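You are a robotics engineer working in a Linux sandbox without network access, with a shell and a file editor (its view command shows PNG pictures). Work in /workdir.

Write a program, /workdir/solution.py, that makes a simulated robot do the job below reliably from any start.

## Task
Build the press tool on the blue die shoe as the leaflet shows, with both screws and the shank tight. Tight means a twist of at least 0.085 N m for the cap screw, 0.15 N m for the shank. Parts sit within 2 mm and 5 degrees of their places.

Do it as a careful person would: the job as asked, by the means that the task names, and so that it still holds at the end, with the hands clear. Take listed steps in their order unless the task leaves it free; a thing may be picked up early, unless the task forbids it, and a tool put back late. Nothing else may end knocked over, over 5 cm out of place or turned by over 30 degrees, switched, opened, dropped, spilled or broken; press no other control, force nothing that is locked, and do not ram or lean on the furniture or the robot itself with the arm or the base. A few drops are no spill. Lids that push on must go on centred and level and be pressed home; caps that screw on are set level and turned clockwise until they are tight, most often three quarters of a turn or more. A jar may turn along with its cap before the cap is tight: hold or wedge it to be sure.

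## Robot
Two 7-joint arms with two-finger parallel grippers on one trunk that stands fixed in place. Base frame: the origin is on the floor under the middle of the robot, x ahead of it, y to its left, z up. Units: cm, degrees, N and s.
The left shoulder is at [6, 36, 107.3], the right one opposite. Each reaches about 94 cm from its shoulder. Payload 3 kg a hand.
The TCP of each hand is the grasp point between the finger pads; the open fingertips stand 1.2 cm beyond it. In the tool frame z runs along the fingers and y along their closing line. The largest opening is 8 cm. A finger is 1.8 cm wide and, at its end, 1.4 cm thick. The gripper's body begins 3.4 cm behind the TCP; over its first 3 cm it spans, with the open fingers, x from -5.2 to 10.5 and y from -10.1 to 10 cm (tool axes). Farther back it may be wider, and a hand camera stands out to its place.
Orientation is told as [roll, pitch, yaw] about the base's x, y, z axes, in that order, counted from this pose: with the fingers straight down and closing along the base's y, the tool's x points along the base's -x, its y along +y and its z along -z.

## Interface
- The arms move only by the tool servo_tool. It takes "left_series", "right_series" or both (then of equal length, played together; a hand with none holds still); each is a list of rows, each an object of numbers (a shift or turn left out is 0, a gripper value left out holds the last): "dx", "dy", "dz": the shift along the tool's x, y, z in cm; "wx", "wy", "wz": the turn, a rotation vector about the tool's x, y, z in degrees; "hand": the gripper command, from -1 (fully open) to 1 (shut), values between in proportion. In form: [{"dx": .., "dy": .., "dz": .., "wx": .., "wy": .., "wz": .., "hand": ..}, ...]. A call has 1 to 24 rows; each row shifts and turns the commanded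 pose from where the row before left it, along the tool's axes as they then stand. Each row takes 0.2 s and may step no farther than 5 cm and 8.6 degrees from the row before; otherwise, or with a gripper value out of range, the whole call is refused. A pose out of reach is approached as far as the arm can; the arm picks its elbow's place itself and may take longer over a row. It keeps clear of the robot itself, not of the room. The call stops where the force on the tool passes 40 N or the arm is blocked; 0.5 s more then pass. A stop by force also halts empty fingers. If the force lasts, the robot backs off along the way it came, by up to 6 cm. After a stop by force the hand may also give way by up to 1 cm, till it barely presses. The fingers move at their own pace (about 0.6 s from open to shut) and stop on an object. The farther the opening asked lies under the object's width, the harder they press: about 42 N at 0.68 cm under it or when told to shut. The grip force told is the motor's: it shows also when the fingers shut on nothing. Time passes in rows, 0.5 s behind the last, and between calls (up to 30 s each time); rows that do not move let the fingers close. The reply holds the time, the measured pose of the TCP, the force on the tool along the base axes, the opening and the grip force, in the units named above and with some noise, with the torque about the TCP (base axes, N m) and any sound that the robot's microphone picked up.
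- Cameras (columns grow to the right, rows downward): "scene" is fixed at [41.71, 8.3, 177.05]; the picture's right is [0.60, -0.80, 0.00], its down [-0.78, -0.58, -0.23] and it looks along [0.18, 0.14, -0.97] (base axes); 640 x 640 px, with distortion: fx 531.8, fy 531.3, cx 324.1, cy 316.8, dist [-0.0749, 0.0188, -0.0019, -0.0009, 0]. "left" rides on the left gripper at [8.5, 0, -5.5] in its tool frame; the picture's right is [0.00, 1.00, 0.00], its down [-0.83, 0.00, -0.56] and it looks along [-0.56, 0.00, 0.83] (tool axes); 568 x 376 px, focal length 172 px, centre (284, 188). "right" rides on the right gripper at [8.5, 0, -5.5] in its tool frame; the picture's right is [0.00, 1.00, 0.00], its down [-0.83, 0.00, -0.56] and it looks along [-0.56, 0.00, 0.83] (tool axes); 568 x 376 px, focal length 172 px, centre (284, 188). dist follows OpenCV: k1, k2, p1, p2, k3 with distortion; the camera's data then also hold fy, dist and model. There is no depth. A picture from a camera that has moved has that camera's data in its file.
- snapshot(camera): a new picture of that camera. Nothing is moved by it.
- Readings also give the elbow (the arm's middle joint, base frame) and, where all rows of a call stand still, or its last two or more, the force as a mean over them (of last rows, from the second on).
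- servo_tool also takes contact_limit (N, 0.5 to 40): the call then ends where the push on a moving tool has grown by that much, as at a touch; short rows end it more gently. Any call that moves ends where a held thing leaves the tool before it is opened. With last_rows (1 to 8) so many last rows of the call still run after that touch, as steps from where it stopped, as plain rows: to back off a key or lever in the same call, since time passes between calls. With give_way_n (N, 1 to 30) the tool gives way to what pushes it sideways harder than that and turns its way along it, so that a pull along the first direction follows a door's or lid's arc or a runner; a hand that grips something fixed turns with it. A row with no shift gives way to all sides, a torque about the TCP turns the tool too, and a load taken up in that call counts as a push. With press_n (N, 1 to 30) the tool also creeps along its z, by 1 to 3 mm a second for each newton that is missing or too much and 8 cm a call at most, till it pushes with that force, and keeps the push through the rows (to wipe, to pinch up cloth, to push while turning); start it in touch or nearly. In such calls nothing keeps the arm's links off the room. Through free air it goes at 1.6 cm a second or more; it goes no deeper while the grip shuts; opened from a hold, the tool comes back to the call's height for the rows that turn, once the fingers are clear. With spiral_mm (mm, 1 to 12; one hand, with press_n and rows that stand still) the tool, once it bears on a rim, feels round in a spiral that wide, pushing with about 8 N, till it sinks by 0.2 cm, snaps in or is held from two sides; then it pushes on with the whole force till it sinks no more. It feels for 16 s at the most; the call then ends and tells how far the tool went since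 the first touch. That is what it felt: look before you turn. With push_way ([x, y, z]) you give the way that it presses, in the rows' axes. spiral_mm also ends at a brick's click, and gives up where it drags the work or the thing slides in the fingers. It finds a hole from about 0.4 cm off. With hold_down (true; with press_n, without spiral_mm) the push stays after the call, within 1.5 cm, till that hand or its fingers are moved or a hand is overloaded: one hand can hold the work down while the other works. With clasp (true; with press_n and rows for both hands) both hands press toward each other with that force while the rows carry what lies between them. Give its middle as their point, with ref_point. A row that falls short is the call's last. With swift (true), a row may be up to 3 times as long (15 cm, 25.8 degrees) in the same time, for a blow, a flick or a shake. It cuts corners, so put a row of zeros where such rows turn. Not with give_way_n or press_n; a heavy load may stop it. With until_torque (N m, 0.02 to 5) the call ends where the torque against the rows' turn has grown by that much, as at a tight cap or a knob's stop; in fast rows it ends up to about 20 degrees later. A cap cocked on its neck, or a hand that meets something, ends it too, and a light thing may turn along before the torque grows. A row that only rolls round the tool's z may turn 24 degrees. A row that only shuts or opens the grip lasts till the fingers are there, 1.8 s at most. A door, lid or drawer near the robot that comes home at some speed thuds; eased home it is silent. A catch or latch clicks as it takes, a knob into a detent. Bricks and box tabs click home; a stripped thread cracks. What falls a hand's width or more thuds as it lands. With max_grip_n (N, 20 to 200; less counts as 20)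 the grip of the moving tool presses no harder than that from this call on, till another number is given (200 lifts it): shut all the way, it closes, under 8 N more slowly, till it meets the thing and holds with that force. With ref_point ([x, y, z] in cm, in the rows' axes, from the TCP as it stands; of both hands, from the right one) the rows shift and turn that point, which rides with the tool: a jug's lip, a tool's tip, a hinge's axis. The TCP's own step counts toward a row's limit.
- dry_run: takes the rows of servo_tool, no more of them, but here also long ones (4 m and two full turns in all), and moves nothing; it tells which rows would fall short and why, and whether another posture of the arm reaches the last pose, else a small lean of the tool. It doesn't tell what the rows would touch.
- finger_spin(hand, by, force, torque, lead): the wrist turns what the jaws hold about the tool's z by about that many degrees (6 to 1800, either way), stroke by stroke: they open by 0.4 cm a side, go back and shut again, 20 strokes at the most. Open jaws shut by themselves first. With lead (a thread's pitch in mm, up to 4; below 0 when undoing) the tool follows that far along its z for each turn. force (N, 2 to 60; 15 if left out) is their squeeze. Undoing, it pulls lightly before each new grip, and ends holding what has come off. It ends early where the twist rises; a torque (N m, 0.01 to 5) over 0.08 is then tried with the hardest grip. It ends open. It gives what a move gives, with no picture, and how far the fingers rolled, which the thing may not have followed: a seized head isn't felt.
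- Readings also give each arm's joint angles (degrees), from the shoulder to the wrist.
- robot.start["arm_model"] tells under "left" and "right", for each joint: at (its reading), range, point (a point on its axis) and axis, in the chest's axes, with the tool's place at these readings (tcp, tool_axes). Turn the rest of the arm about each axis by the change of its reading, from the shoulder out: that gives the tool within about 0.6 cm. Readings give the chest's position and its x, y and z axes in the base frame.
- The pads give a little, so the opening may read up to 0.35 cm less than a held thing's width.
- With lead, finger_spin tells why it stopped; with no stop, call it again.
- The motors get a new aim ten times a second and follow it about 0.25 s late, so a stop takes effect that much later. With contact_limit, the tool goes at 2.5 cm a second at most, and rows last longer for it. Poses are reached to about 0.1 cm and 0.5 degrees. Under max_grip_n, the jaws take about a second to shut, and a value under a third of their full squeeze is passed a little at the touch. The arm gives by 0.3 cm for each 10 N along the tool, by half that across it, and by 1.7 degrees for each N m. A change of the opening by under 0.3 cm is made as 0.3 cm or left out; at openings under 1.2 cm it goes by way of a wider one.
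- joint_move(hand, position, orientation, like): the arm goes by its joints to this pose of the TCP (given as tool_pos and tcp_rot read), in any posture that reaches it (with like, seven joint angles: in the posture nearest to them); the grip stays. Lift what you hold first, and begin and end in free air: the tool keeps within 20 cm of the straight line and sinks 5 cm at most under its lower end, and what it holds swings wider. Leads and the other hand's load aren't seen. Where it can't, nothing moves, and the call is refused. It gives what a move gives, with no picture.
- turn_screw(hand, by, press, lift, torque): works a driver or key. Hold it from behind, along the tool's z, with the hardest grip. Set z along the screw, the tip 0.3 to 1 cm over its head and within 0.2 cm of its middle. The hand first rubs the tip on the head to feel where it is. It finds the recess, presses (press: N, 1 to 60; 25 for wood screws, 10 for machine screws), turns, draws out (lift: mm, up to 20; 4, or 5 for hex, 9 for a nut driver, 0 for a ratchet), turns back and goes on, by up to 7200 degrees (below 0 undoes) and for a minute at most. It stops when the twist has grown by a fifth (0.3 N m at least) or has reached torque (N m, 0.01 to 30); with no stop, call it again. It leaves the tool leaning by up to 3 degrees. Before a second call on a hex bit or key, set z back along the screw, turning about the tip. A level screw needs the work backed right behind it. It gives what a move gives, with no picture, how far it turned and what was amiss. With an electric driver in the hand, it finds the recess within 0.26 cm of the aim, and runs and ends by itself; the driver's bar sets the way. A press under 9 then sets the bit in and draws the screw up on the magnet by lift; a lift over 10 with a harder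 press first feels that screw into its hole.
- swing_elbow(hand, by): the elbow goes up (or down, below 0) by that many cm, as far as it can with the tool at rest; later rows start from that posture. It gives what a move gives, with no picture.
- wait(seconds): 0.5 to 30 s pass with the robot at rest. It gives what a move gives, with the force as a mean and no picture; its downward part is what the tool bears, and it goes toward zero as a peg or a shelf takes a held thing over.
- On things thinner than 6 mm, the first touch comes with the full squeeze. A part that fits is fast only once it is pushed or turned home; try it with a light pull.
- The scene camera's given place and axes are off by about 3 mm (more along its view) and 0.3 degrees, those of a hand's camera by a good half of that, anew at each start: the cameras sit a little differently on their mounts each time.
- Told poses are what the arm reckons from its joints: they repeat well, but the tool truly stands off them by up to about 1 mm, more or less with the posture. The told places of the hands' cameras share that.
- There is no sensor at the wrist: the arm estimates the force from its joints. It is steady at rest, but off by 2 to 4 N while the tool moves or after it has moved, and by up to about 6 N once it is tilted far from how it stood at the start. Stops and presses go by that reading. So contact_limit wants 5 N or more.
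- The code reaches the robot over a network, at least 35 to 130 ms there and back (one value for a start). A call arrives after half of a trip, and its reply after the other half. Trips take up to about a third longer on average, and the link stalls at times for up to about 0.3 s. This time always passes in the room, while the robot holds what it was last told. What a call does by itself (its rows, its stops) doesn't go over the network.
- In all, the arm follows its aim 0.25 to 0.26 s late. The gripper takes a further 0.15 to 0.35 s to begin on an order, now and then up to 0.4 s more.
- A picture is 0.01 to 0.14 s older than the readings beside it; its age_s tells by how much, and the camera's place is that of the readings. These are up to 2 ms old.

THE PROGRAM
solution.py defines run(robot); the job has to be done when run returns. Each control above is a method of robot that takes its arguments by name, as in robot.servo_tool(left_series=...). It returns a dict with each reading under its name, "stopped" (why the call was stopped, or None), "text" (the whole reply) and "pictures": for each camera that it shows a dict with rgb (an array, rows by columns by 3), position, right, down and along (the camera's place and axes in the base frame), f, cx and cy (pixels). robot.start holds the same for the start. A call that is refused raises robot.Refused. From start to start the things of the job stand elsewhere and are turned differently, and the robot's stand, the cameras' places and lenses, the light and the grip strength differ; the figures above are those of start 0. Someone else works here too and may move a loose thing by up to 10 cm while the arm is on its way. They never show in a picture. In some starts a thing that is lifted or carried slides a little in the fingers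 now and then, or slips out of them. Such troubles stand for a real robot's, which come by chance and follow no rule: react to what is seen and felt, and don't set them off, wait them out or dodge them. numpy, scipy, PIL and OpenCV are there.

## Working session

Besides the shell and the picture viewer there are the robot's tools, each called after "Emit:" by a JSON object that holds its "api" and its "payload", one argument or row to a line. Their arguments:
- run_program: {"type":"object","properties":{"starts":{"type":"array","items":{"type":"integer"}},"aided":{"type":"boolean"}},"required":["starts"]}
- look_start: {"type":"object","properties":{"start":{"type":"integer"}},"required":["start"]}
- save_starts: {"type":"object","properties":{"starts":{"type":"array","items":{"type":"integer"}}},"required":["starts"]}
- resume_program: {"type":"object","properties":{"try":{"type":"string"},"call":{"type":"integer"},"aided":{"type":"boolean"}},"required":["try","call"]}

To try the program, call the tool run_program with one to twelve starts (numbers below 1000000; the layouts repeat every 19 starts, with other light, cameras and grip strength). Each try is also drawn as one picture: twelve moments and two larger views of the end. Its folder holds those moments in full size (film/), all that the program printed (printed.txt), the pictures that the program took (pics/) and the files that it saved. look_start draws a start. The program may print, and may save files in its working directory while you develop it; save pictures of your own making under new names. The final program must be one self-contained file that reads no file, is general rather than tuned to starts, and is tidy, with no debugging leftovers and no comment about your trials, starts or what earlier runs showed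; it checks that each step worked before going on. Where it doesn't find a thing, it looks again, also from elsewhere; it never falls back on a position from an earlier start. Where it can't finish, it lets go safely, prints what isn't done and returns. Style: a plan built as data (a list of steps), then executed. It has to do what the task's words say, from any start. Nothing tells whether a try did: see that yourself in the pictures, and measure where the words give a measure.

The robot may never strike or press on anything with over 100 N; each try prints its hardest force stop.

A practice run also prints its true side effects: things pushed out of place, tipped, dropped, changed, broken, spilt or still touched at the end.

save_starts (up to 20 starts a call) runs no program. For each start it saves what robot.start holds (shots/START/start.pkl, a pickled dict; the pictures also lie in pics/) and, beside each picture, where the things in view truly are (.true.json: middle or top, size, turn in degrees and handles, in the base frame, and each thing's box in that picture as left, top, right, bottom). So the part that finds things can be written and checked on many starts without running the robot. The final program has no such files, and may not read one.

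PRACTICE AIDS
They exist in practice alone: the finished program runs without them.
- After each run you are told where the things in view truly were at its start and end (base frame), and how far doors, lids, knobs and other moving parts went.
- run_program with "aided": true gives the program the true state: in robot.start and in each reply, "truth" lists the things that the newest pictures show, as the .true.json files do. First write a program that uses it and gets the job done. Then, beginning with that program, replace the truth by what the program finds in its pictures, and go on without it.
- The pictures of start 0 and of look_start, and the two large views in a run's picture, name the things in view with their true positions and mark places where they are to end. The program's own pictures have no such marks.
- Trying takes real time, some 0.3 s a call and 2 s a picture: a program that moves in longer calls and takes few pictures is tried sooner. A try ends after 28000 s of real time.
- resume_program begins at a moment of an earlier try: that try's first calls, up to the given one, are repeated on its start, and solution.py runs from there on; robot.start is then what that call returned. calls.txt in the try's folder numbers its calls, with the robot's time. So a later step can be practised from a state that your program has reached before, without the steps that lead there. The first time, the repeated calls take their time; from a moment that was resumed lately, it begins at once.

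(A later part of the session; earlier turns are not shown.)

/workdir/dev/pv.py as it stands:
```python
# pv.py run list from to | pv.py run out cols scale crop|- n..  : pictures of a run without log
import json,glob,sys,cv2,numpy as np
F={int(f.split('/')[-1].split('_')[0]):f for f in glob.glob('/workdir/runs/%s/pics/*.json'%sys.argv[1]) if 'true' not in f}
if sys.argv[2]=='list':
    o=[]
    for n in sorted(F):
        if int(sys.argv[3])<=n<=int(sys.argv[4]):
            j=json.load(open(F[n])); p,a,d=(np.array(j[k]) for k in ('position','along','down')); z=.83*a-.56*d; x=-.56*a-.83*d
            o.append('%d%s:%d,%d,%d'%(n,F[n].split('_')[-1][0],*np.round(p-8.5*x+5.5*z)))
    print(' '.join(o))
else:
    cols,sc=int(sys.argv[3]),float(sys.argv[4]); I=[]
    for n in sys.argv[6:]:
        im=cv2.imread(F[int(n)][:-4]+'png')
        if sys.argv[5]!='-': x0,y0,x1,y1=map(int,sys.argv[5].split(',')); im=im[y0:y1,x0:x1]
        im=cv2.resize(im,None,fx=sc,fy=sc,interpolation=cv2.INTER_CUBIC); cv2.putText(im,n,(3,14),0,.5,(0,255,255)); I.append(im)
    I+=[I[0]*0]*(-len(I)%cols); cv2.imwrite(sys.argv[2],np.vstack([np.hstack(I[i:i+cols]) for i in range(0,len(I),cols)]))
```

Emit:
{"api": "run_program", "payload": {
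  "starts": [120,121,122,123,124,125,126,127,128,134]
}}

```text
start 120: the program ran to its end; ended at 1483 s after 862 calls; force stops 0; side effects: none; picture: runs/034_start120/film.png
truly, at the start (base frame, cm): guide pillar middle [54.3, 24.7, 79.3], turned -89.0 degrees; die bush middle [69.7, -3.1, 75.1], turned -24.0 degrees; die spring middle [55.5, 4.1, 75.5], turned -103.0 degrees; punch middle [54.4, 20.2, 77.3], turned -89.0 degrees; guide pillar middle [49.5, 24.6, 79.3], turned -89.0 degrees; die bush middle [72.3, -15.1, 75.1], turned 129.0 degrees; die spring middle [67.3, 24.3, 75.5], turned 25.0 degrees; punch middle [49.6, 20.1, 77.3], turned -89.0 degrees; stripper plate middle [48.2, -33.1, 75.8], turned -108.0 degrees; punch plate middle [55.1, -35.4, 76.0], turned -108.0 degrees; clamp bridge middle [61.9, -37.7, 76.3], turned -108.0 degrees; cap screw middle [54.5, 16.2, 76.7], turned -89.0 degrees; cap screw middle [49.7, 16.1, 76.7], turned -89.0 degrees; shank middle [52.2, 11.1, 77.6], turned -89.0 degrees; white tool block middle [52.0, 17.1, 75.3], turned -89.0 degrees; hex driver middle [74.8, -33.0, 80.9], turned -111.0 degrees
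truly, at the end (base frame, cm): guide pillar middle [61.0, -6.8, 79.0], turned -124.0 degrees; die spring middle [61.0, -6.8, 80.0], turned -104.0 degrees; guide pillar middle [61.0, -19.2, 79.0], turned -124.0 degrees; die spring middle [60.9, -19.2, 80.0], turned -5.0 degrees; stripper plate middle [61.0, -13.0, 78.1], turned -90.0 degrees; punch plate middle [61.0, -13.0, 82.1], turned -90.0 degrees; clamp bridge middle [61.0, -13.0, 83.6], turned -90.0 degrees; cap screw middle [61.0, -9.3, 83.6], turned -142.0 degrees; cap screw middle [60.9, -16.7, 83.6], turned -142.0 degrees; shank middle [61.0, -13.0, 85.6], turned -108.0 degrees; new wheel middle [60.0, 52.0, 75.6], turned -90.0 degrees; hex driver middle [75.2, -32.9, 80.9], turned -111.0 degrees; wooden rest middle [55.1, -35.4, 74.7], turned -108.0 degrees; driver stand middle [75.0, -32.9, 76.0], turned -111.0 degrees
put in the left die bush: the die bush does not go in
The press tool is built.

start 121: the program ran to its end; ended at 1400 s after 837 calls; force stops 0; side effects: none; picture: runs/034_start121/film.png
truly, at the start (base frame, cm): guide pillar middle [56.2, 31.7, 79.3], turned -115.0 degrees; die bush middle [52.9, 10.1, 75.1], turned 76.0 degrees; die spring middle [69.8, 6.6, 75.5], turned 34.0 degrees; punch middle [54.3, 27.6, 77.3], turned -115.0 degrees; guide pillar middle [51.9, 33.7, 79.3], turned -115.0 degrees; die bush middle [54.3, 1.1, 75.1], turned -19.0 degrees; die spring middle [49.5, -1.9, 75.5], turned 17.0 degrees; punch middle [49.9, 29.6, 77.3], turned -115.0 degrees; stripper plate middle [48.1, -18.4, 75.8], turned -108.0 degrees; punch plate middle [54.9, -20.6, 76.0], turned -108.0 degrees; clamp bridge middle [61.8, -22.9, 76.3], turned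 -108.0 degrees; cap screw middle [52.6, 24.0, 76.7], turned -115.0 degrees; cap screw middle [48.2, 26.0, 76.7], turned -115.0 degrees; shank middle [48.3, 20.5, 77.6], turned -115.0 degrees; wooden rest middle [54.9, -20.6, 74.7], turned -108.0 degrees; white tool block middle [50.8, 25.9, 75.3], turned -115.0 degrees
truly, at the end (base frame, cm): guide pillar middle [61.0, -4.2, 79.0], turned -146.0 degrees; die spring middle [61.0, -4.2, 80.0], turned 93.0 degrees; guide pillar middle [61.0, 8.2, 79.0], turned -146.0 degrees; die spring middle [61.0, 8.2, 80.0], turned 69.0 degrees; stripper plate middle [61.0, 2.0, 78.1], turned -89.0 degrees; punch plate middle [61.0, 2.0, 82.1], turned -90.0 degrees; clamp bridge middle [61.0, 2.0, 83.6], turned -90.0 degrees; cap screw middle [61.0, -1.7, 83.6], turned -172.0 degrees; cap screw middle [60.9, 5.7, 83.6], turned -166.0 degrees; shank middle [61.0, 2.0, 85.6], turned -127.0 degrees; new wheel middle [60.0, 67.0, 75.6], turned -90.0 degrees; wooden rest middle [54.9, -20.6, 74.7], turned -108.0 degrees; hex driver middle [83.3, -24.6, 80.9], turned -108.0 degrees; driver stand middle [83.4, -24.3, 76.0], turned -108.0 degrees; white tool block middle [50.8, 25.9, 75.3], turned -115.0 degrees
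The press tool is built.

start 122: the program ran to its end; ended at 1526 s after 922 calls; force stops 0; side effects: none; picture: runs/034_start122/film.png
truly, at the start (base frame, cm): guide pillar middle [54.7, 20.8, 79.3], turned -109.0 degrees; die bush middle [60.0, 19.6, 75.1], turned -100.0 degrees; die spring middle [51.5, 37.3, 75.5], turned -32.0 degrees; punch middle [53.2, 16.6, 77.3], turned -109.0 degrees; guide pillar middle [50.2, 22.4, 79.3], turned -109.0 degrees; die bush middle [65.0, 32.3, 75.1], turned -153.0 degrees; die spring middle [42.8, 30.3, 75.5], turned -42.0 degrees; punch middle [48.7, 18.2, 77.3], turned -109.0 degrees; stripper plate middle [51.8, -26.4, 75.8], turned -101.0 degrees; punch plate middle [58.9, -27.9, 76.0], turned -101.0 degrees; clamp bridge middle [66.0, -29.3, 76.3], turned -101.0 degrees; cap screw middle [51.9, 12.8, 76.7], turned -109.0 degrees; cap screw middle [47.4, 14.4, 76.7], turned -109.0 degrees; shank middle [48.0, 8.9, 77.6], turned -109.0 degrees; hex driver middle [74.5, -11.8, 80.9], turned -63.0 degrees; white tool block middle [49.9, 14.5, 75.3], turned -109.0 degrees
truly, at the end (base frame, cm): guide pillar middle [61.0, -4.2, 79.0], turned -124.0 degrees; die spring middle [61.0, 8.2, 80.0], turned -61.0 degrees; guide pillar middle [60.9, 8.2, 79.0], turned -124.0 degrees; die spring middle [61.0, -4.2, 80.0], turned -73.0 degrees; stripper plate middle [61.0, 2.0, 78.1], turned -89.0 degrees; punch plate middle [61.0, 2.0, 82.1], turned -90.0 degrees; clamp bridge middle [61.0, 2.0, 83.6], turned -90.0 degrees; cap screw middle [61.0, 5.7, 83.6], turned -162.0 degrees; cap screw middle [61.0, -1.7, 83.6], turned -157.0 degrees; shank middle [61.0, 2.0, 85.6], turned -137.0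 degrees; wooden rest middle [58.9, -27.9, 74.7], turned -101.0 degrees; new wheel middle [60.0, 67.0, 75.6], turned -90.0 degrees; hex driver middle [74.6, -11.3, 80.9], turned -63.0 degrees; driver stand middle [74.6, -11.6, 76.0], turned -63.0 degrees
put in the left die bush: the die bush does not go in
The press tool is built.

start 123: the program ran to its end; ended at 1584 s after 938 calls; force stops 0; side effects: none; picture: runs/034_start123/film.png
truly, at the start (base frame, cm): guide pillar middle [54.9, 16.7, 79.3], turned -87.0 degrees; die bush middle [55.4, -7.7, 75.1], turned -20.0 degrees; die spring middle [60.6, 30.5, 75.5], turned -170.0 degrees; punch middle [55.2, 12.2, 77.3], turned -87.0 degrees; guide pillar middle [50.1, 16.5, 79.3], turned -87.0 degrees; die bush middle [75.1, -3.1, 75.1], turned 143.0 degrees; die spring middle [62.0, 2.6, 75.5], turned -152.0 degrees; punch middle [50.4, 12.0, 77.3], turned -87.0 degrees; stripper plate middle [52.6, -42.4, 75.8], turned -83.0 degrees; punch plate middle [59.7, -41.5, 76.0], turned -83.0 degrees; clamp bridge middle [66.9, -40.6, 76.3], turned -83.0 degrees; cap screw middle [55.4, 8.3, 76.7], turned -87.0 degrees; cap screw middle [50.6, 8.0, 76.7], turned -87.0 degrees; shank middle [53.3, 3.1, 77.6], turned -87.0 degrees; hex driver middle [77.3, -35.6, 80.9], turned -122.0 degrees; white tool block middle [52.9, 9.1, 75.3], turned -87.0 degrees
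truly, at the end (base frame, cm): guide pillar middle [66.0, -19.2, 79.0], turned -124.0 degrees; die spring middle [66.0, -6.8, 80.0], turned 158.0 degrees; guide pillar middle [66.0, -6.8, 79.0], turned -124.0 degrees; die spring middle [66.0, -19.2, 80.0], turned 147.0 degrees; stripper plate middle [66.0, -13.0, 78.1], turned -89.0 degrees; punch plate middle [66.0, -13.0, 82.1], turned -90.0 degrees; clamp bridge middle [66.0, -13.1, 83.6], turned -90.0 degrees; cap screw middle [66.0, -16.7, 83.6], turned -147.0 degrees; cap screw middle [66.0, -9.3, 83.6], turned -130.0 degrees; shank middle [66.0, -13.1, 85.6], turned -88.0 degrees; new wheel middle [65.0, 52.0, 75.6], turned -90.0 degrees; wooden rest middle [59.7, -41.5, 74.7], turned -83.0 degrees; hex driver middle [77.7, -35.6, 80.9], turned -121.0 degrees; driver stand middle [77.5, -35.7, 76.0], turned -122.0 degrees
put in the stripper plate: the stripper plate is not in the fingers
put in the punch plate: the punch plate does not go in
put in the shank: the shank is not in the fingers
The press tool is built.

start 124: the program ran to its end; ended at 1531 s after 894 calls; force stops 0; side effects: none; picture: runs/034_start124/film.png
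truly, at the start (base frame, cm): guide pillar middle [76.3, 28.8, 79.3], turned -121.0 degrees; die bush middle [87.1, -14.8, 75.1], turned -84.0 degrees; die spring middle [79.7, 7.8, 75.5], turned -120.0 degrees; punch middle [74.0, 25.0, 77.3], turned -121.0 degrees; guide pillar middle [72.2, 31.3, 79.3], turned -121.0 degrees; die bush middle [70.6, 6.4, 75.1], turned -142.0 degrees; die spring middle [61.4, 0.3, 75.5], turned 16.0 degrees; punch middle [69.8, 27.4, 77.3], turned -121.0 degrees; stripper plate middle [61.2, -27.5, 75.8], turned -93.0 degrees; punch plate middle [68.4, -27.9, 76.0], turned -93.0 degrees; clamp bridge middle [75.6, -28.3, 76.3], turned -93.0 degrees; cap screw middle [71.9, 21.5, 76.7], turned -121.0 degrees; cap screw middle [67.8, 24.0, 76.7], turned -121.0 degrees; shank middle [67.3, 18.5, 77.6], turned -121.0 degrees; white tool block middle [70.4, 23.6, 75.3], turned -121.0 degrees; new wheel middle [70.0, 57.0, 75.6], turned -90.0 degrees
truly, at the end (base frame, cm): guide pillar middle [71.0, -1.8, 79.0], turned -146.0 degrees; die spring middle [71.0, -14.2, 80.0], turned -111.0 degrees; guide pillar middle [71.0, -14.2, 79.0], turned -101.0 degrees; die spring middle [71.0, -1.8, 80.0], turned -14.0 degrees; stripper plate middle [71.0, -8.0, 78.1], turned -89.0 degrees; punch plate middle [71.0, -8.0, 82.1], turned -90.0 degrees; clamp bridge middle [71.0, -8.0, 83.6], turned -90.0 degrees; cap screw middle [71.0, -4.3, 83.6], turned -160.0 degrees; cap screw middle [71.0, -11.7, 83.6], turned -158.0 degrees; shank middle [71.0, -8.0, 85.6], turned -138.0 degrees; new wheel middle [70.0, 57.0, 75.6], turned -90.0 degrees; hex driver middle [85.8, -37.4, 80.9], turned -99.0 degrees; wooden rest middle [68.4, -27.9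, 74.7], turned -93.0 degrees; driver stand middle [85.9, -37.4, 76.0], turned -99.0 degrees
The press tool is built.

start 125: the program ran to its end; ended at 1414 s after 867 calls; force stops 0; side effects: none; picture: runs/034_start125/film.png
truly, at the start (base frame, cm): guide pillar middle [69.5, 39.9, 79.3], turned -74.0 degrees; die bush middle [75.2, -4.7, 75.1], turned -127.0 degrees; die spring middle [49.1, 8.8, 75.5], turned 61.0 degrees; punch middle [70.7, 35.5, 77.3], turned -74.0 degrees; guide pillar middle [64.9, 38.5, 79.3], turned -74.0 degrees; die bush middle [54.2, 16.8, 75.1], turned -138.0 degrees; die spring middle [49.7, 32.1, 75.5], turned 51.0 degrees; punch middle [66.1, 34.2, 77.3], turned -74.0 degrees; stripper plate middle [52.3, -18.7, 75.8], turned -100.0 degrees; punch plate middle [59.4, -19.9, 76.0], turned -100.0 degrees; clamp bridge middle [66.5, -21.2, 76.3], turned -100.0 degrees; cap screw middle [71.9, 31.7, 76.7], turned -74.0 degrees; cap screw middle [67.3, 30.4, 76.7], turned -74.0 degrees; shank middle [71.0, 26.2, 77.6], turned -74.0 degrees; wooden rest middle [59.4, -19.9, 74.7], turned -100.0 degrees; hex driver middle [80.4, -22.5, 80.9], turned -59.0 degrees
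truly, at the end (base frame, cm): guide pillar middle [66.0, 8.2, 79.0], turned -111.0 degrees; die spring middle [66.0, -4.2, 80.0], turned 24.0 degrees; punch middle [65.9, 3.5, 80.7], turned -101.0 degrees; guide pillar middle [66.0, -4.2, 79.0], turned -110.0 degrees; die spring middle [65.9, 8.2, 80.0], turned 31.0 degrees; punch middle [66.0, 0.5, 80.7], turned -109.0 degrees; stripper plate middle [66.0, 2.0, 78.1], turned -90.0 degrees; punch plate middle [66.0, 2.0, 82.1], turned -90.0 degrees; clamp bridge middle [53.8, 1.3, 74.9], turned -180.0 degrees; cap screw middle [71.9, 31.7, 76.7], turned -74.0 degrees; cap screw middle [67.3, 30.4, 76.7], turned -74.0 degrees; shank middle [71.0, 26.2, 77.6], turned -74.0 degrees; new wheel middle [65.0, 67.0, 75.6], turned -90.0 degrees; hex driver middle [80.4, -22.5, 80.9], turned -59.0 degrees; wooden rest middle [59.3, -19.9, 74.7], turned -100.0 degrees; driver stand middle [80.5, -22.3, 76.0], turned -59.0 degrees
put in the right die spring: the right arm did not get there: stopped in row 5 (right hand): the held thing left the tool
put in the clamp bridge: the clamp bridge is not in the fingers
put in the clamp bridge: the right arm did not get there: stopped in row 4 (right hand): the held thing left the tool
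put in the clamp bridge: the fingers met something over the clamp bridge
put in the clamp bridge: the clamp bridge is no longer where it was
put in the clamp bridge: the fingers met something over the clamp bridge
put in the clamp bridge: the clamp bridge does not go in
put in the clamp bridge: the clamp bridge does not go in
put in the clamp bridge: the clamp bridge does not go in
put in the clamp bridge: the clamp bridge does not go in
put in the clamp bridge: the clamp bridge does not go in
put in the clamp bridge: the clamp bridge does not go in
put in the clamp bridge: the clamp bridge does not go in
put in the clamp bridge: the clamp bridge does not go in
put in the clamp bridge: the clamp bridge does not go in
put in the clamp bridge: the clamp bridge does not go in
Not done: put in the clamp bridge; put in the left cap screw; put in the right cap screw; line up the bridge; run down the left cap screw; run down the right cap screw; tighten the left cap screw; tighten the right cap screw; put the hex driver back; put in the shank; run down the shank; tighten the shank; square up the tool

start 126: the program ran to its end; ended at 1537 s after 925 calls; force stops 0; side effects: none; picture: runs/034_start126/film.png
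truly, at the start (base frame, cm): guide pillar middle [73.2, 40.9, 79.3], turned -108.0 degrees; die bush middle [54.9, 11.6, 75.1], turned -100.0 degrees; die spring middle [80.7, 9.3, 75.5], turned 126.0 degrees; punch middle [71.8, 36.6, 77.3], turned -108.0 degrees; guide pillar middle [68.7, 42.4, 79.3], turned -108.0 degrees; die bush middle [82.3, -2.4, 75.1], turned -123.0 degrees; die spring middle [65.4, 21.0, 75.5], turned 25.0 degrees; punch middle [67.3, 38.1, 77.3], turned -108.0 degrees; stripper plate middle [59.1, -14.3, 75.8], turned -90.0 degrees; punch plate middle [66.3, -14.2, 76.0], turned -90.0 degrees; clamp bridge middle [73.5, -14.2, 76.3], turned -90.0 degrees; shank middle [66.8, 28.8, 77.6], turned -108.0 degrees; white tool block middle [68.6, 34.5, 75.3], turned -108.0 degrees; wooden rest middle [66.3, -14.2, 74.7], turned -90.0 degrees; new wheel middle [70.0, 72.0, 75.6], turned -90.0 degrees
truly, at the end (base frame, cm): guide pillar middle [71.0, 0.8, 79.0], turned -146.0 degrees; die spring middle [71.0, 0.8, 80.0], turned 46.0 degrees; guide pillar middle [71.0, 13.2, 79.0], turned -124.0 degrees; die spring middle [71.0, 13.2, 80.0], turned 24.0 degrees; stripper plate middle [71.0, 7.0, 78.1], turned -89.0 degrees; punch plate middle [71.0, 6.9, 82.1], turned -90.0 degrees; clamp bridge middle [71.0, 7.0, 83.6], turned -90.0 degrees; cap screw middle [71.0, 10.6, 83.6], turned -171.0 degrees; cap screw middle [71.0, 3.2, 83.6], turned -165.0 degrees; shank middle [71.0, 7.0, 85.6], turned -127.0 degrees; wooden rest middle [66.3, -14.2, 74.7], turned -90.0 degrees; new wheel middle [70.0, 72.0, 75.6], turned -90.0 degrees; white tool block middle [68.6, 34.5, 75.3], turned -108.0 degrees; hex driver middle [86.6, -10.8,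 80.9], turned -97.0 degrees
put in the left die bush: the die bush is no longer where it was
The press tool is built.

start 127: the program ran to its end; ended at 1688 s after 978 calls; force stops 0; side effects: none; picture: runs/034_start127/film.png
truly, at the start (base frame, cm): guide pillar middle [82.2, 31.5, 79.3], turned -89.0 degrees; die bush middle [90.9, 20.9, 75.1], turned -96.0 degrees; die spring middle [82.8, 37.4, 75.5], turned 61.0 degrees; punch middle [82.3, 27.0, 77.3], turned -89.0 degrees; guide pillar middle [77.4, 31.4, 79.3], turned -89.0 degrees; die bush middle [69.3, 2.6, 75.1], turned -149.0 degrees; die spring middle [68.4, -14.7, 75.5], turned 6.0 degrees; punch middle [77.5, 26.9, 77.3], turned -89.0 degrees; stripper plate middle [65.9, -30.7, 75.8], turned -104.0 degrees; punch plate middle [72.9, -32.5, 76.0], turned -104.0 degrees; clamp bridge middle [79.8, -34.3, 76.3], turned -104.0 degrees; cap screw middle [82.3, 23.0, 76.7], turned -89.0 degrees; cap screw middle [77.5, 22.9, 76.7], turned -89.0 degrees; shank middle [80.0, 18.0, 77.6], turned -89.0 degrees; wooden rest middle [72.9, -32.5, 74.7], turned -104.0 degrees; hex driver middle [92.0, -16.0, 80.9], turned -82.0 degrees
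truly, at the end (base frame, cm): guide pillar middle [76.0, -9.2, 79.0], turned -79.0 degrees; die spring middle [76.0, 3.2, 80.0], turned 72.0 degrees; guide pillar middle [76.0, 3.2, 79.0], turned -101.0 degrees; die spring middle [76.0, -9.2, 80.0], turned 16.0 degrees; stripper plate middle [76.0, -3.0, 78.1], turned -89.0 degrees; punch plate middle [76.0, -3.0, 82.1], turned -90.0 degrees; clamp bridge middle [75.9, -3.0, 83.6], turned -90.0 degrees; cap screw middle [76.0, -6.7, 83.6], turned -105.0 degrees; cap screw middle [76.0, 0.7, 83.6], turned -147.0 degrees; shank middle [75.9, -3.0, 85.6], turned -97.0 degrees; wooden rest middle [72.9, -32.5, 74.7], turned -104.0 degrees; new wheel middle [75.0, 62.0, 75.6], turned -90.0 degrees
The press tool is built.

start 128: the program ran to its end; ended at 1772 s after 1055 calls; force stops 0; side effects: none; picture: runs/034_start128/film.png
truly, at the start (base frame, cm): guide pillar middle [78.0, 39.6, 79.3], turned -99.0 degrees; die bush middle [68.5, 1.4, 75.1], turned 61.0 degrees; die spring middle [89.8, 23.8, 75.5], turned 80.0 degrees; punch middle [77.3, 35.2, 77.3], turned -99.0 degrees; guide pillar middle [73.3, 40.4, 79.3], turned -99.0 degrees; die bush middle [85.9, 0.0, 75.1], turned -60.0 degrees; die spring middle [66.7, -3.7, 75.5], turned -1.0 degrees; punch middle [72.6, 35.9, 77.3], turned -99.0 degrees; stripper plate middle [66.8, -21.4, 75.8], turned -61.0 degrees; punch plate middle [73.1, -17.9, 76.0], turned -61.0 degrees; clamp bridge middle [79.3, -14.4, 76.3], turned -61.0 degrees; cap screw middle [76.7, 31.2, 76.7], turned -99.0 degrees; cap screw middle [72.0, 32.0, 76.7], turned -99.0 degrees; shank middle [73.5, 26.7, 77.6], turned -99.0 degrees; white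 tool block middle [74.5, 32.6, 75.3], turned -99.0 degrees
truly, at the end (base frame, cm): guide pillar middle [76.1, 0.8, 79.0], turned -124.0 degrees; die spring middle [76.0, 13.2, 80.0], turned -117.0 degrees; guide pillar middle [76.0, 13.2, 79.0], turned -124.0 degrees; die spring middle [76.0, 0.8, 80.0], turned 1.0 degrees; stripper plate middle [76.0, 7.0, 78.1], turned -89.0 degrees; punch plate middle [76.1, 7.0, 82.1], turned -90.0 degrees; clamp bridge middle [76.0, 7.0, 83.6], turned -90.0 degrees; cap screw middle [76.0, 10.7, 83.6], turned -155.0 degrees; cap screw middle [76.1, 3.3, 83.6], turned -159.0 degrees; shank middle [76.0, 7.0, 85.6], turned -117.0 degrees; wooden rest middle [73.1, -17.9, 74.7], turned -61.0 degrees; new wheel middle [75.0, 72.0, 75.6], turned -90.0 degrees; hex driver middle [91.0, -20.0, 80.9], turned -67.0 degrees; white tool block middle [74.5, 32.6, 75.3], turned -99.0 degrees
put in the left die spring: the left arm did not get there: stopped in row 5 (left hand): the held thing left the tool
The press tool is built.

start 134: the program ran to its end; ended at 1475 s after 848 calls; force stops 0; side effects: none; picture: runs/034_start134/film.png
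truly, at the start (base frame, cm): guide pillar middle [66.1, 29.0, 79.3], turned -104.0 degrees; die bush middle [61.9, 40.3, 75.1], turned 64.0 degrees; die spring middle [81.5, 27.1, 75.5], turned -108.0 degrees; punch middle [65.0, 24.6, 77.3], turned -104.0 degrees; guide pillar middle [61.5, 30.2, 79.3], turned -104.0 degrees; die bush middle [47.6, 0.9, 75.1], turned 65.0 degrees; die spring middle [51.7, 9.4, 75.5], turned -118.0 degrees; punch middle [60.4, 25.8, 77.3], turned -104.0 degrees; stripper plate middle [48.8, -33.4, 75.8], turned -84.0 degrees; punch plate middle [56.0, -32.6, 76.0], turned -84.0 degrees; clamp bridge middle [63.1, -31.9, 76.3], turned -84.0 degrees; cap screw middle [64.0, 20.7, 76.7], turned -104.0 degrees; cap screw middle [59.4, 21.9, 76.7], turned -104.0 degrees; shank middle [60.5, 16.5, 77.6], turned -104.0 degrees; hex driver middle [68.8, -16.2, 80.9], turned -128.0 degrees; white tool block middle [61.9, 22.3, 75.3], turned -104.0 degrees
truly, at the end (base frame, cm): guide pillar middle [60.9, 3.2, 79.0], turned -124.0 degrees; die spring middle [61.0, -9.2, 80.0], turned -137.0 degrees; guide pillar middle [61.0, -9.2, 79.0], turned -124.0 degrees; die spring middle [60.9, 3.2, 80.0], turned -128.0 degrees; stripper plate middle [61.0, -3.0, 78.1], turned -89.0 degrees; punch plate middle [60.9, -3.0, 82.1], turned -89.0 degrees; clamp bridge middle [61.0, -3.0, 83.6], turned -90.0 degrees; cap screw middle [61.0, -6.7, 83.6], turned -159.0 degrees; cap screw middle [60.9, 0.7, 83.6], turned -153.0 degrees; shank middle [61.0, -3.0, 85.6], turned -117.0 degrees; new wheel middle [60.0, 62.0, 75.6], turned -90.0 degrees; wooden rest middle [55.9, -32.6, 74.7], turned -84.0 degrees; hex driver middle [68.8, -16.6,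 80.9], turned -128.0 degrees; driver stand middle [69.0, -16.3, 76.0], turned -128.0 degrees
put in the left die bush: the die bush does not go in
The press tool is built.
```

```bash
cd /workdir; python3 dev/pv.py 034_start125 list 480 900; python3 - <<'E'
import glob,cv2,numpy as np
I=[]
for s in (120,121,122,123,124,126,127,128,134):
    fs=sorted(glob.glob('/workdir/runs/034_start%d/pics/*.png'%s),key=lambda f:int(f.split('/')[-1].split('_')[0]))
    im=cv2.imread(fs[-1]); cv2.putText(im,str(s),(5,20),0,.7,(0,255,255),2); I.append(im)
cv2.imwrite('/tmp/a.png',np.vstack([np.hstack(I[i:i+3]) for i in (0,3,6)]))
E
```

```text
493l:66,4,87 496l:66,4,87 501l:66,34,88 505l:66,34,83 508l:66,34,83 511l:66,34,82 518l:66,1,92 521l:66,1,92 535l:66,1,87 538l:66,1,87 544r:66,-22,85 547r:66,-21,85 550r:67,-21,85 553r:67,-21,79 563r:67,-21,85 566r:66,-21,85 569r:67,-21,85 573r:67,-22,85 576r:67,-22,85 579r:67,-22,85 582r:67,-22,80 593r:67,-21,92 596r:67,-21,92 599r:67,-21,92 602r:71,-25,92 605r:71,-25,92 608r:71,-25,92 612r:67,-21,95 615r:67,-21,95 619r:67,-21,95 623r:67,-21,101 626r:67,-21,101 629r:67,-21,101 632r:70,-25,92 635r:71,-25,92 638r:70,-25,92 642r:67,-21,95 645r:67,-21,95 648r:67,-21,95 651r:66,2,90 655r:66,2,90 658r:66,2,90 669r:74,-30,87 672r:74,-30,87 675r:74,-30,87 678r:71,-26,83 682r:71,-26,87 686r:71,-26,87 689r:71,-26,78 695r:71,-26,88 698r:71,-26,88 701r:71,-26,88 704r:71,-27,84 708r:71,-27,85 711r:71,-27,85 714r:71,-27,78 718r:71,-25,87 722r:71,-26,87 725r:71,-26,87 730r:71,-26,84 734r:71,-26,84 737r:71,-26,84 740r:71,-26,78 746r:71,-26,87 749r:71,-26,87 752r:71,-26,87 755r:72,-24,84 760r:72,-24,87 763r:72,-25,87 766r:72,-25,78 774r:66,3,89 777r:66,3,89 788r:66,3,89 791r:66,3,89 803r:66,3,89 806r:66,3,89 817r:66,3,89 820r:66,3,89 831r:66,3,89 835r:66,3,89 846r:66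,3,89 849r:66,3,89 860r:66,3,89 863r:66,3,89 875r:66,3,89 878r:66,3,89 889r:66,3,89 892r:66,3,89
```

View /tmp/a.png

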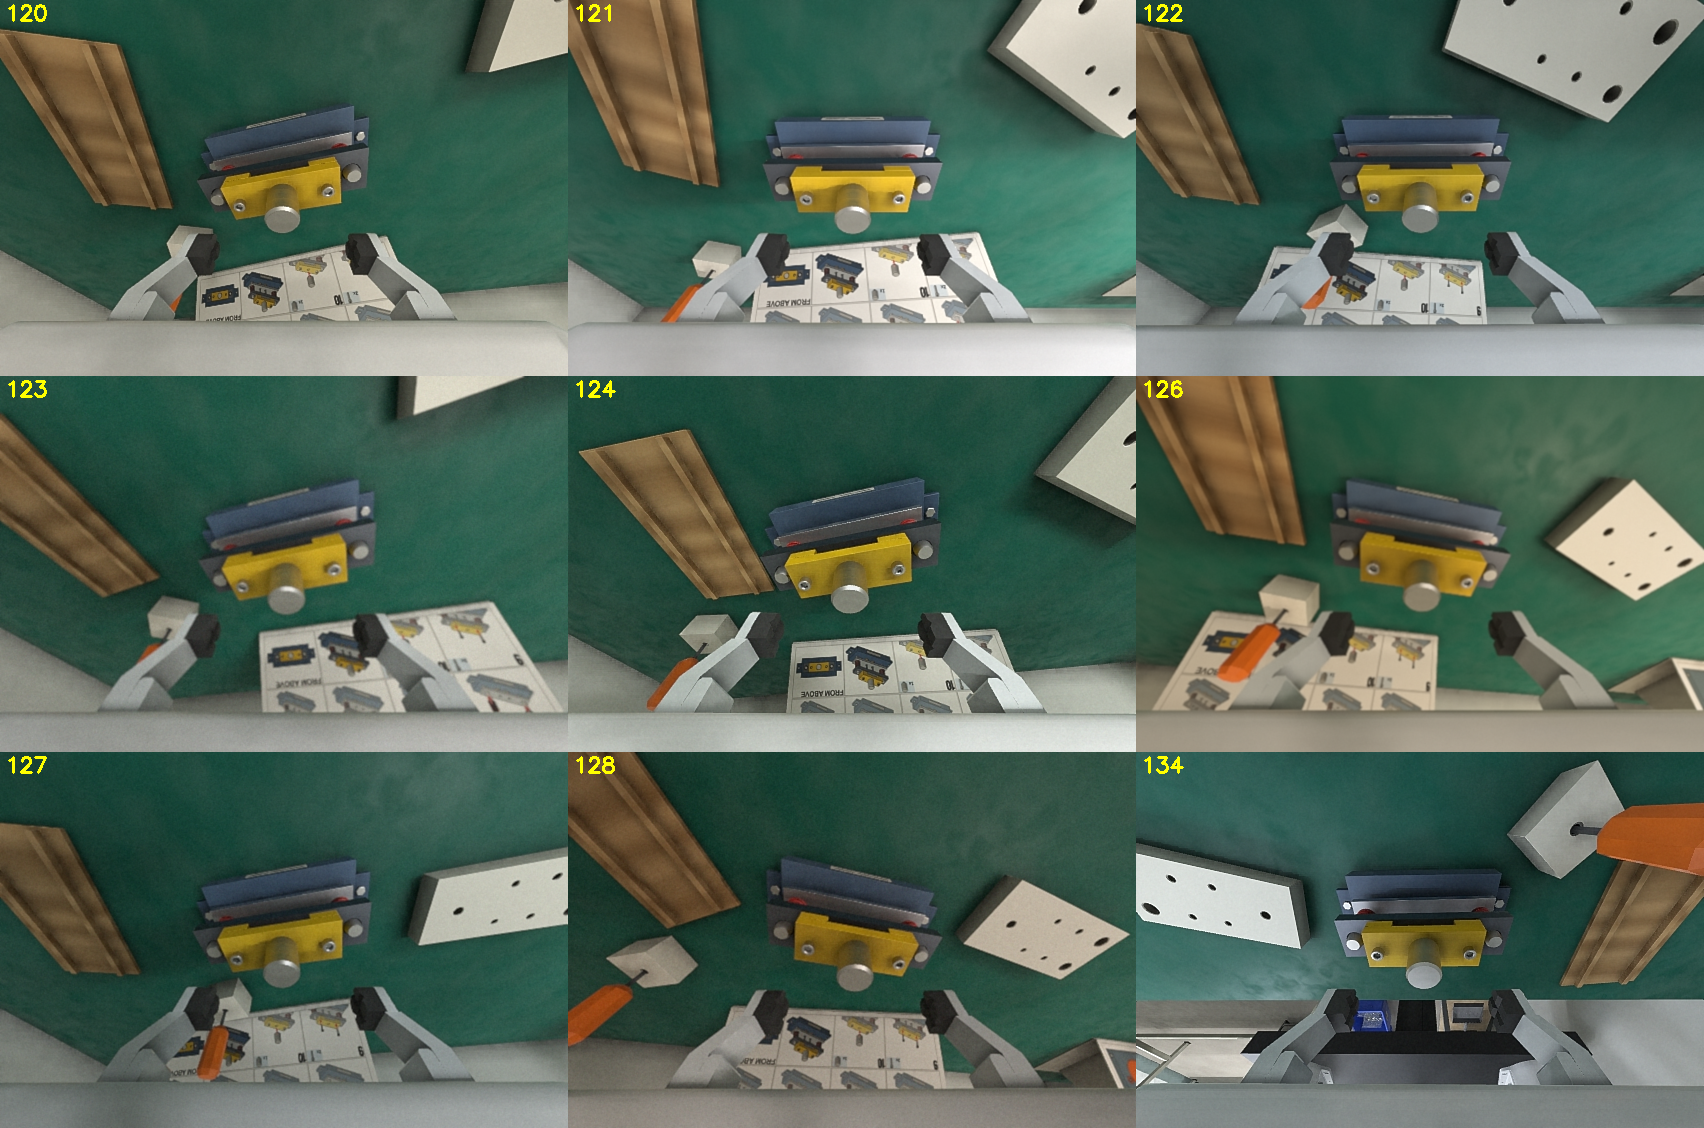

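View /workdir/runs/034_start125/film.png

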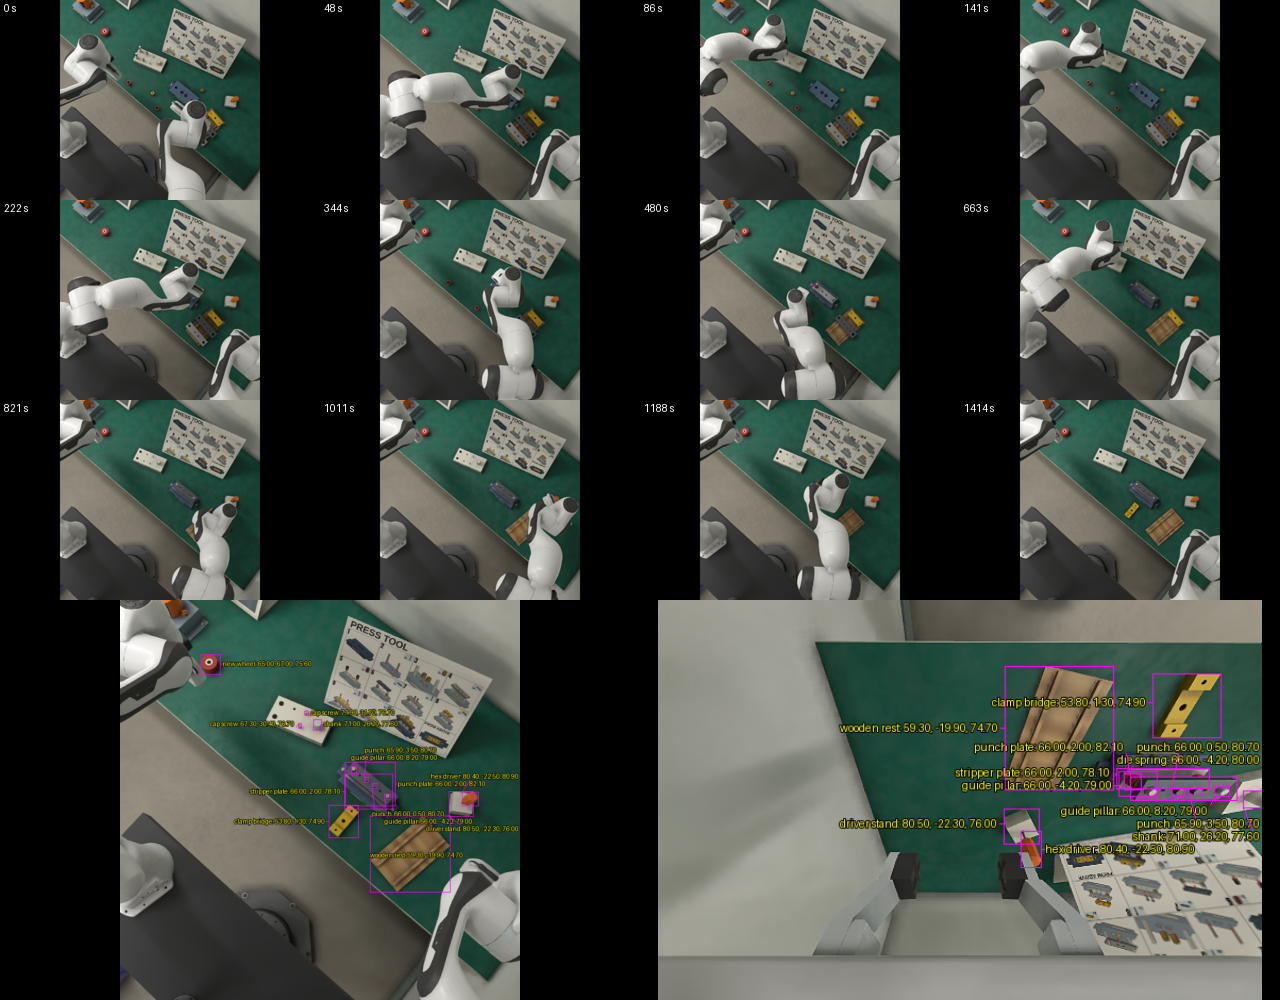

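```bash
cd /workdir && python3 dev/pv.py 034_start125 /tmp/a.png 4 0.75 - 553 566 582 596 605 678 689 698 714 722 740 749 766 774 777 892
```

```text
(no output)
```

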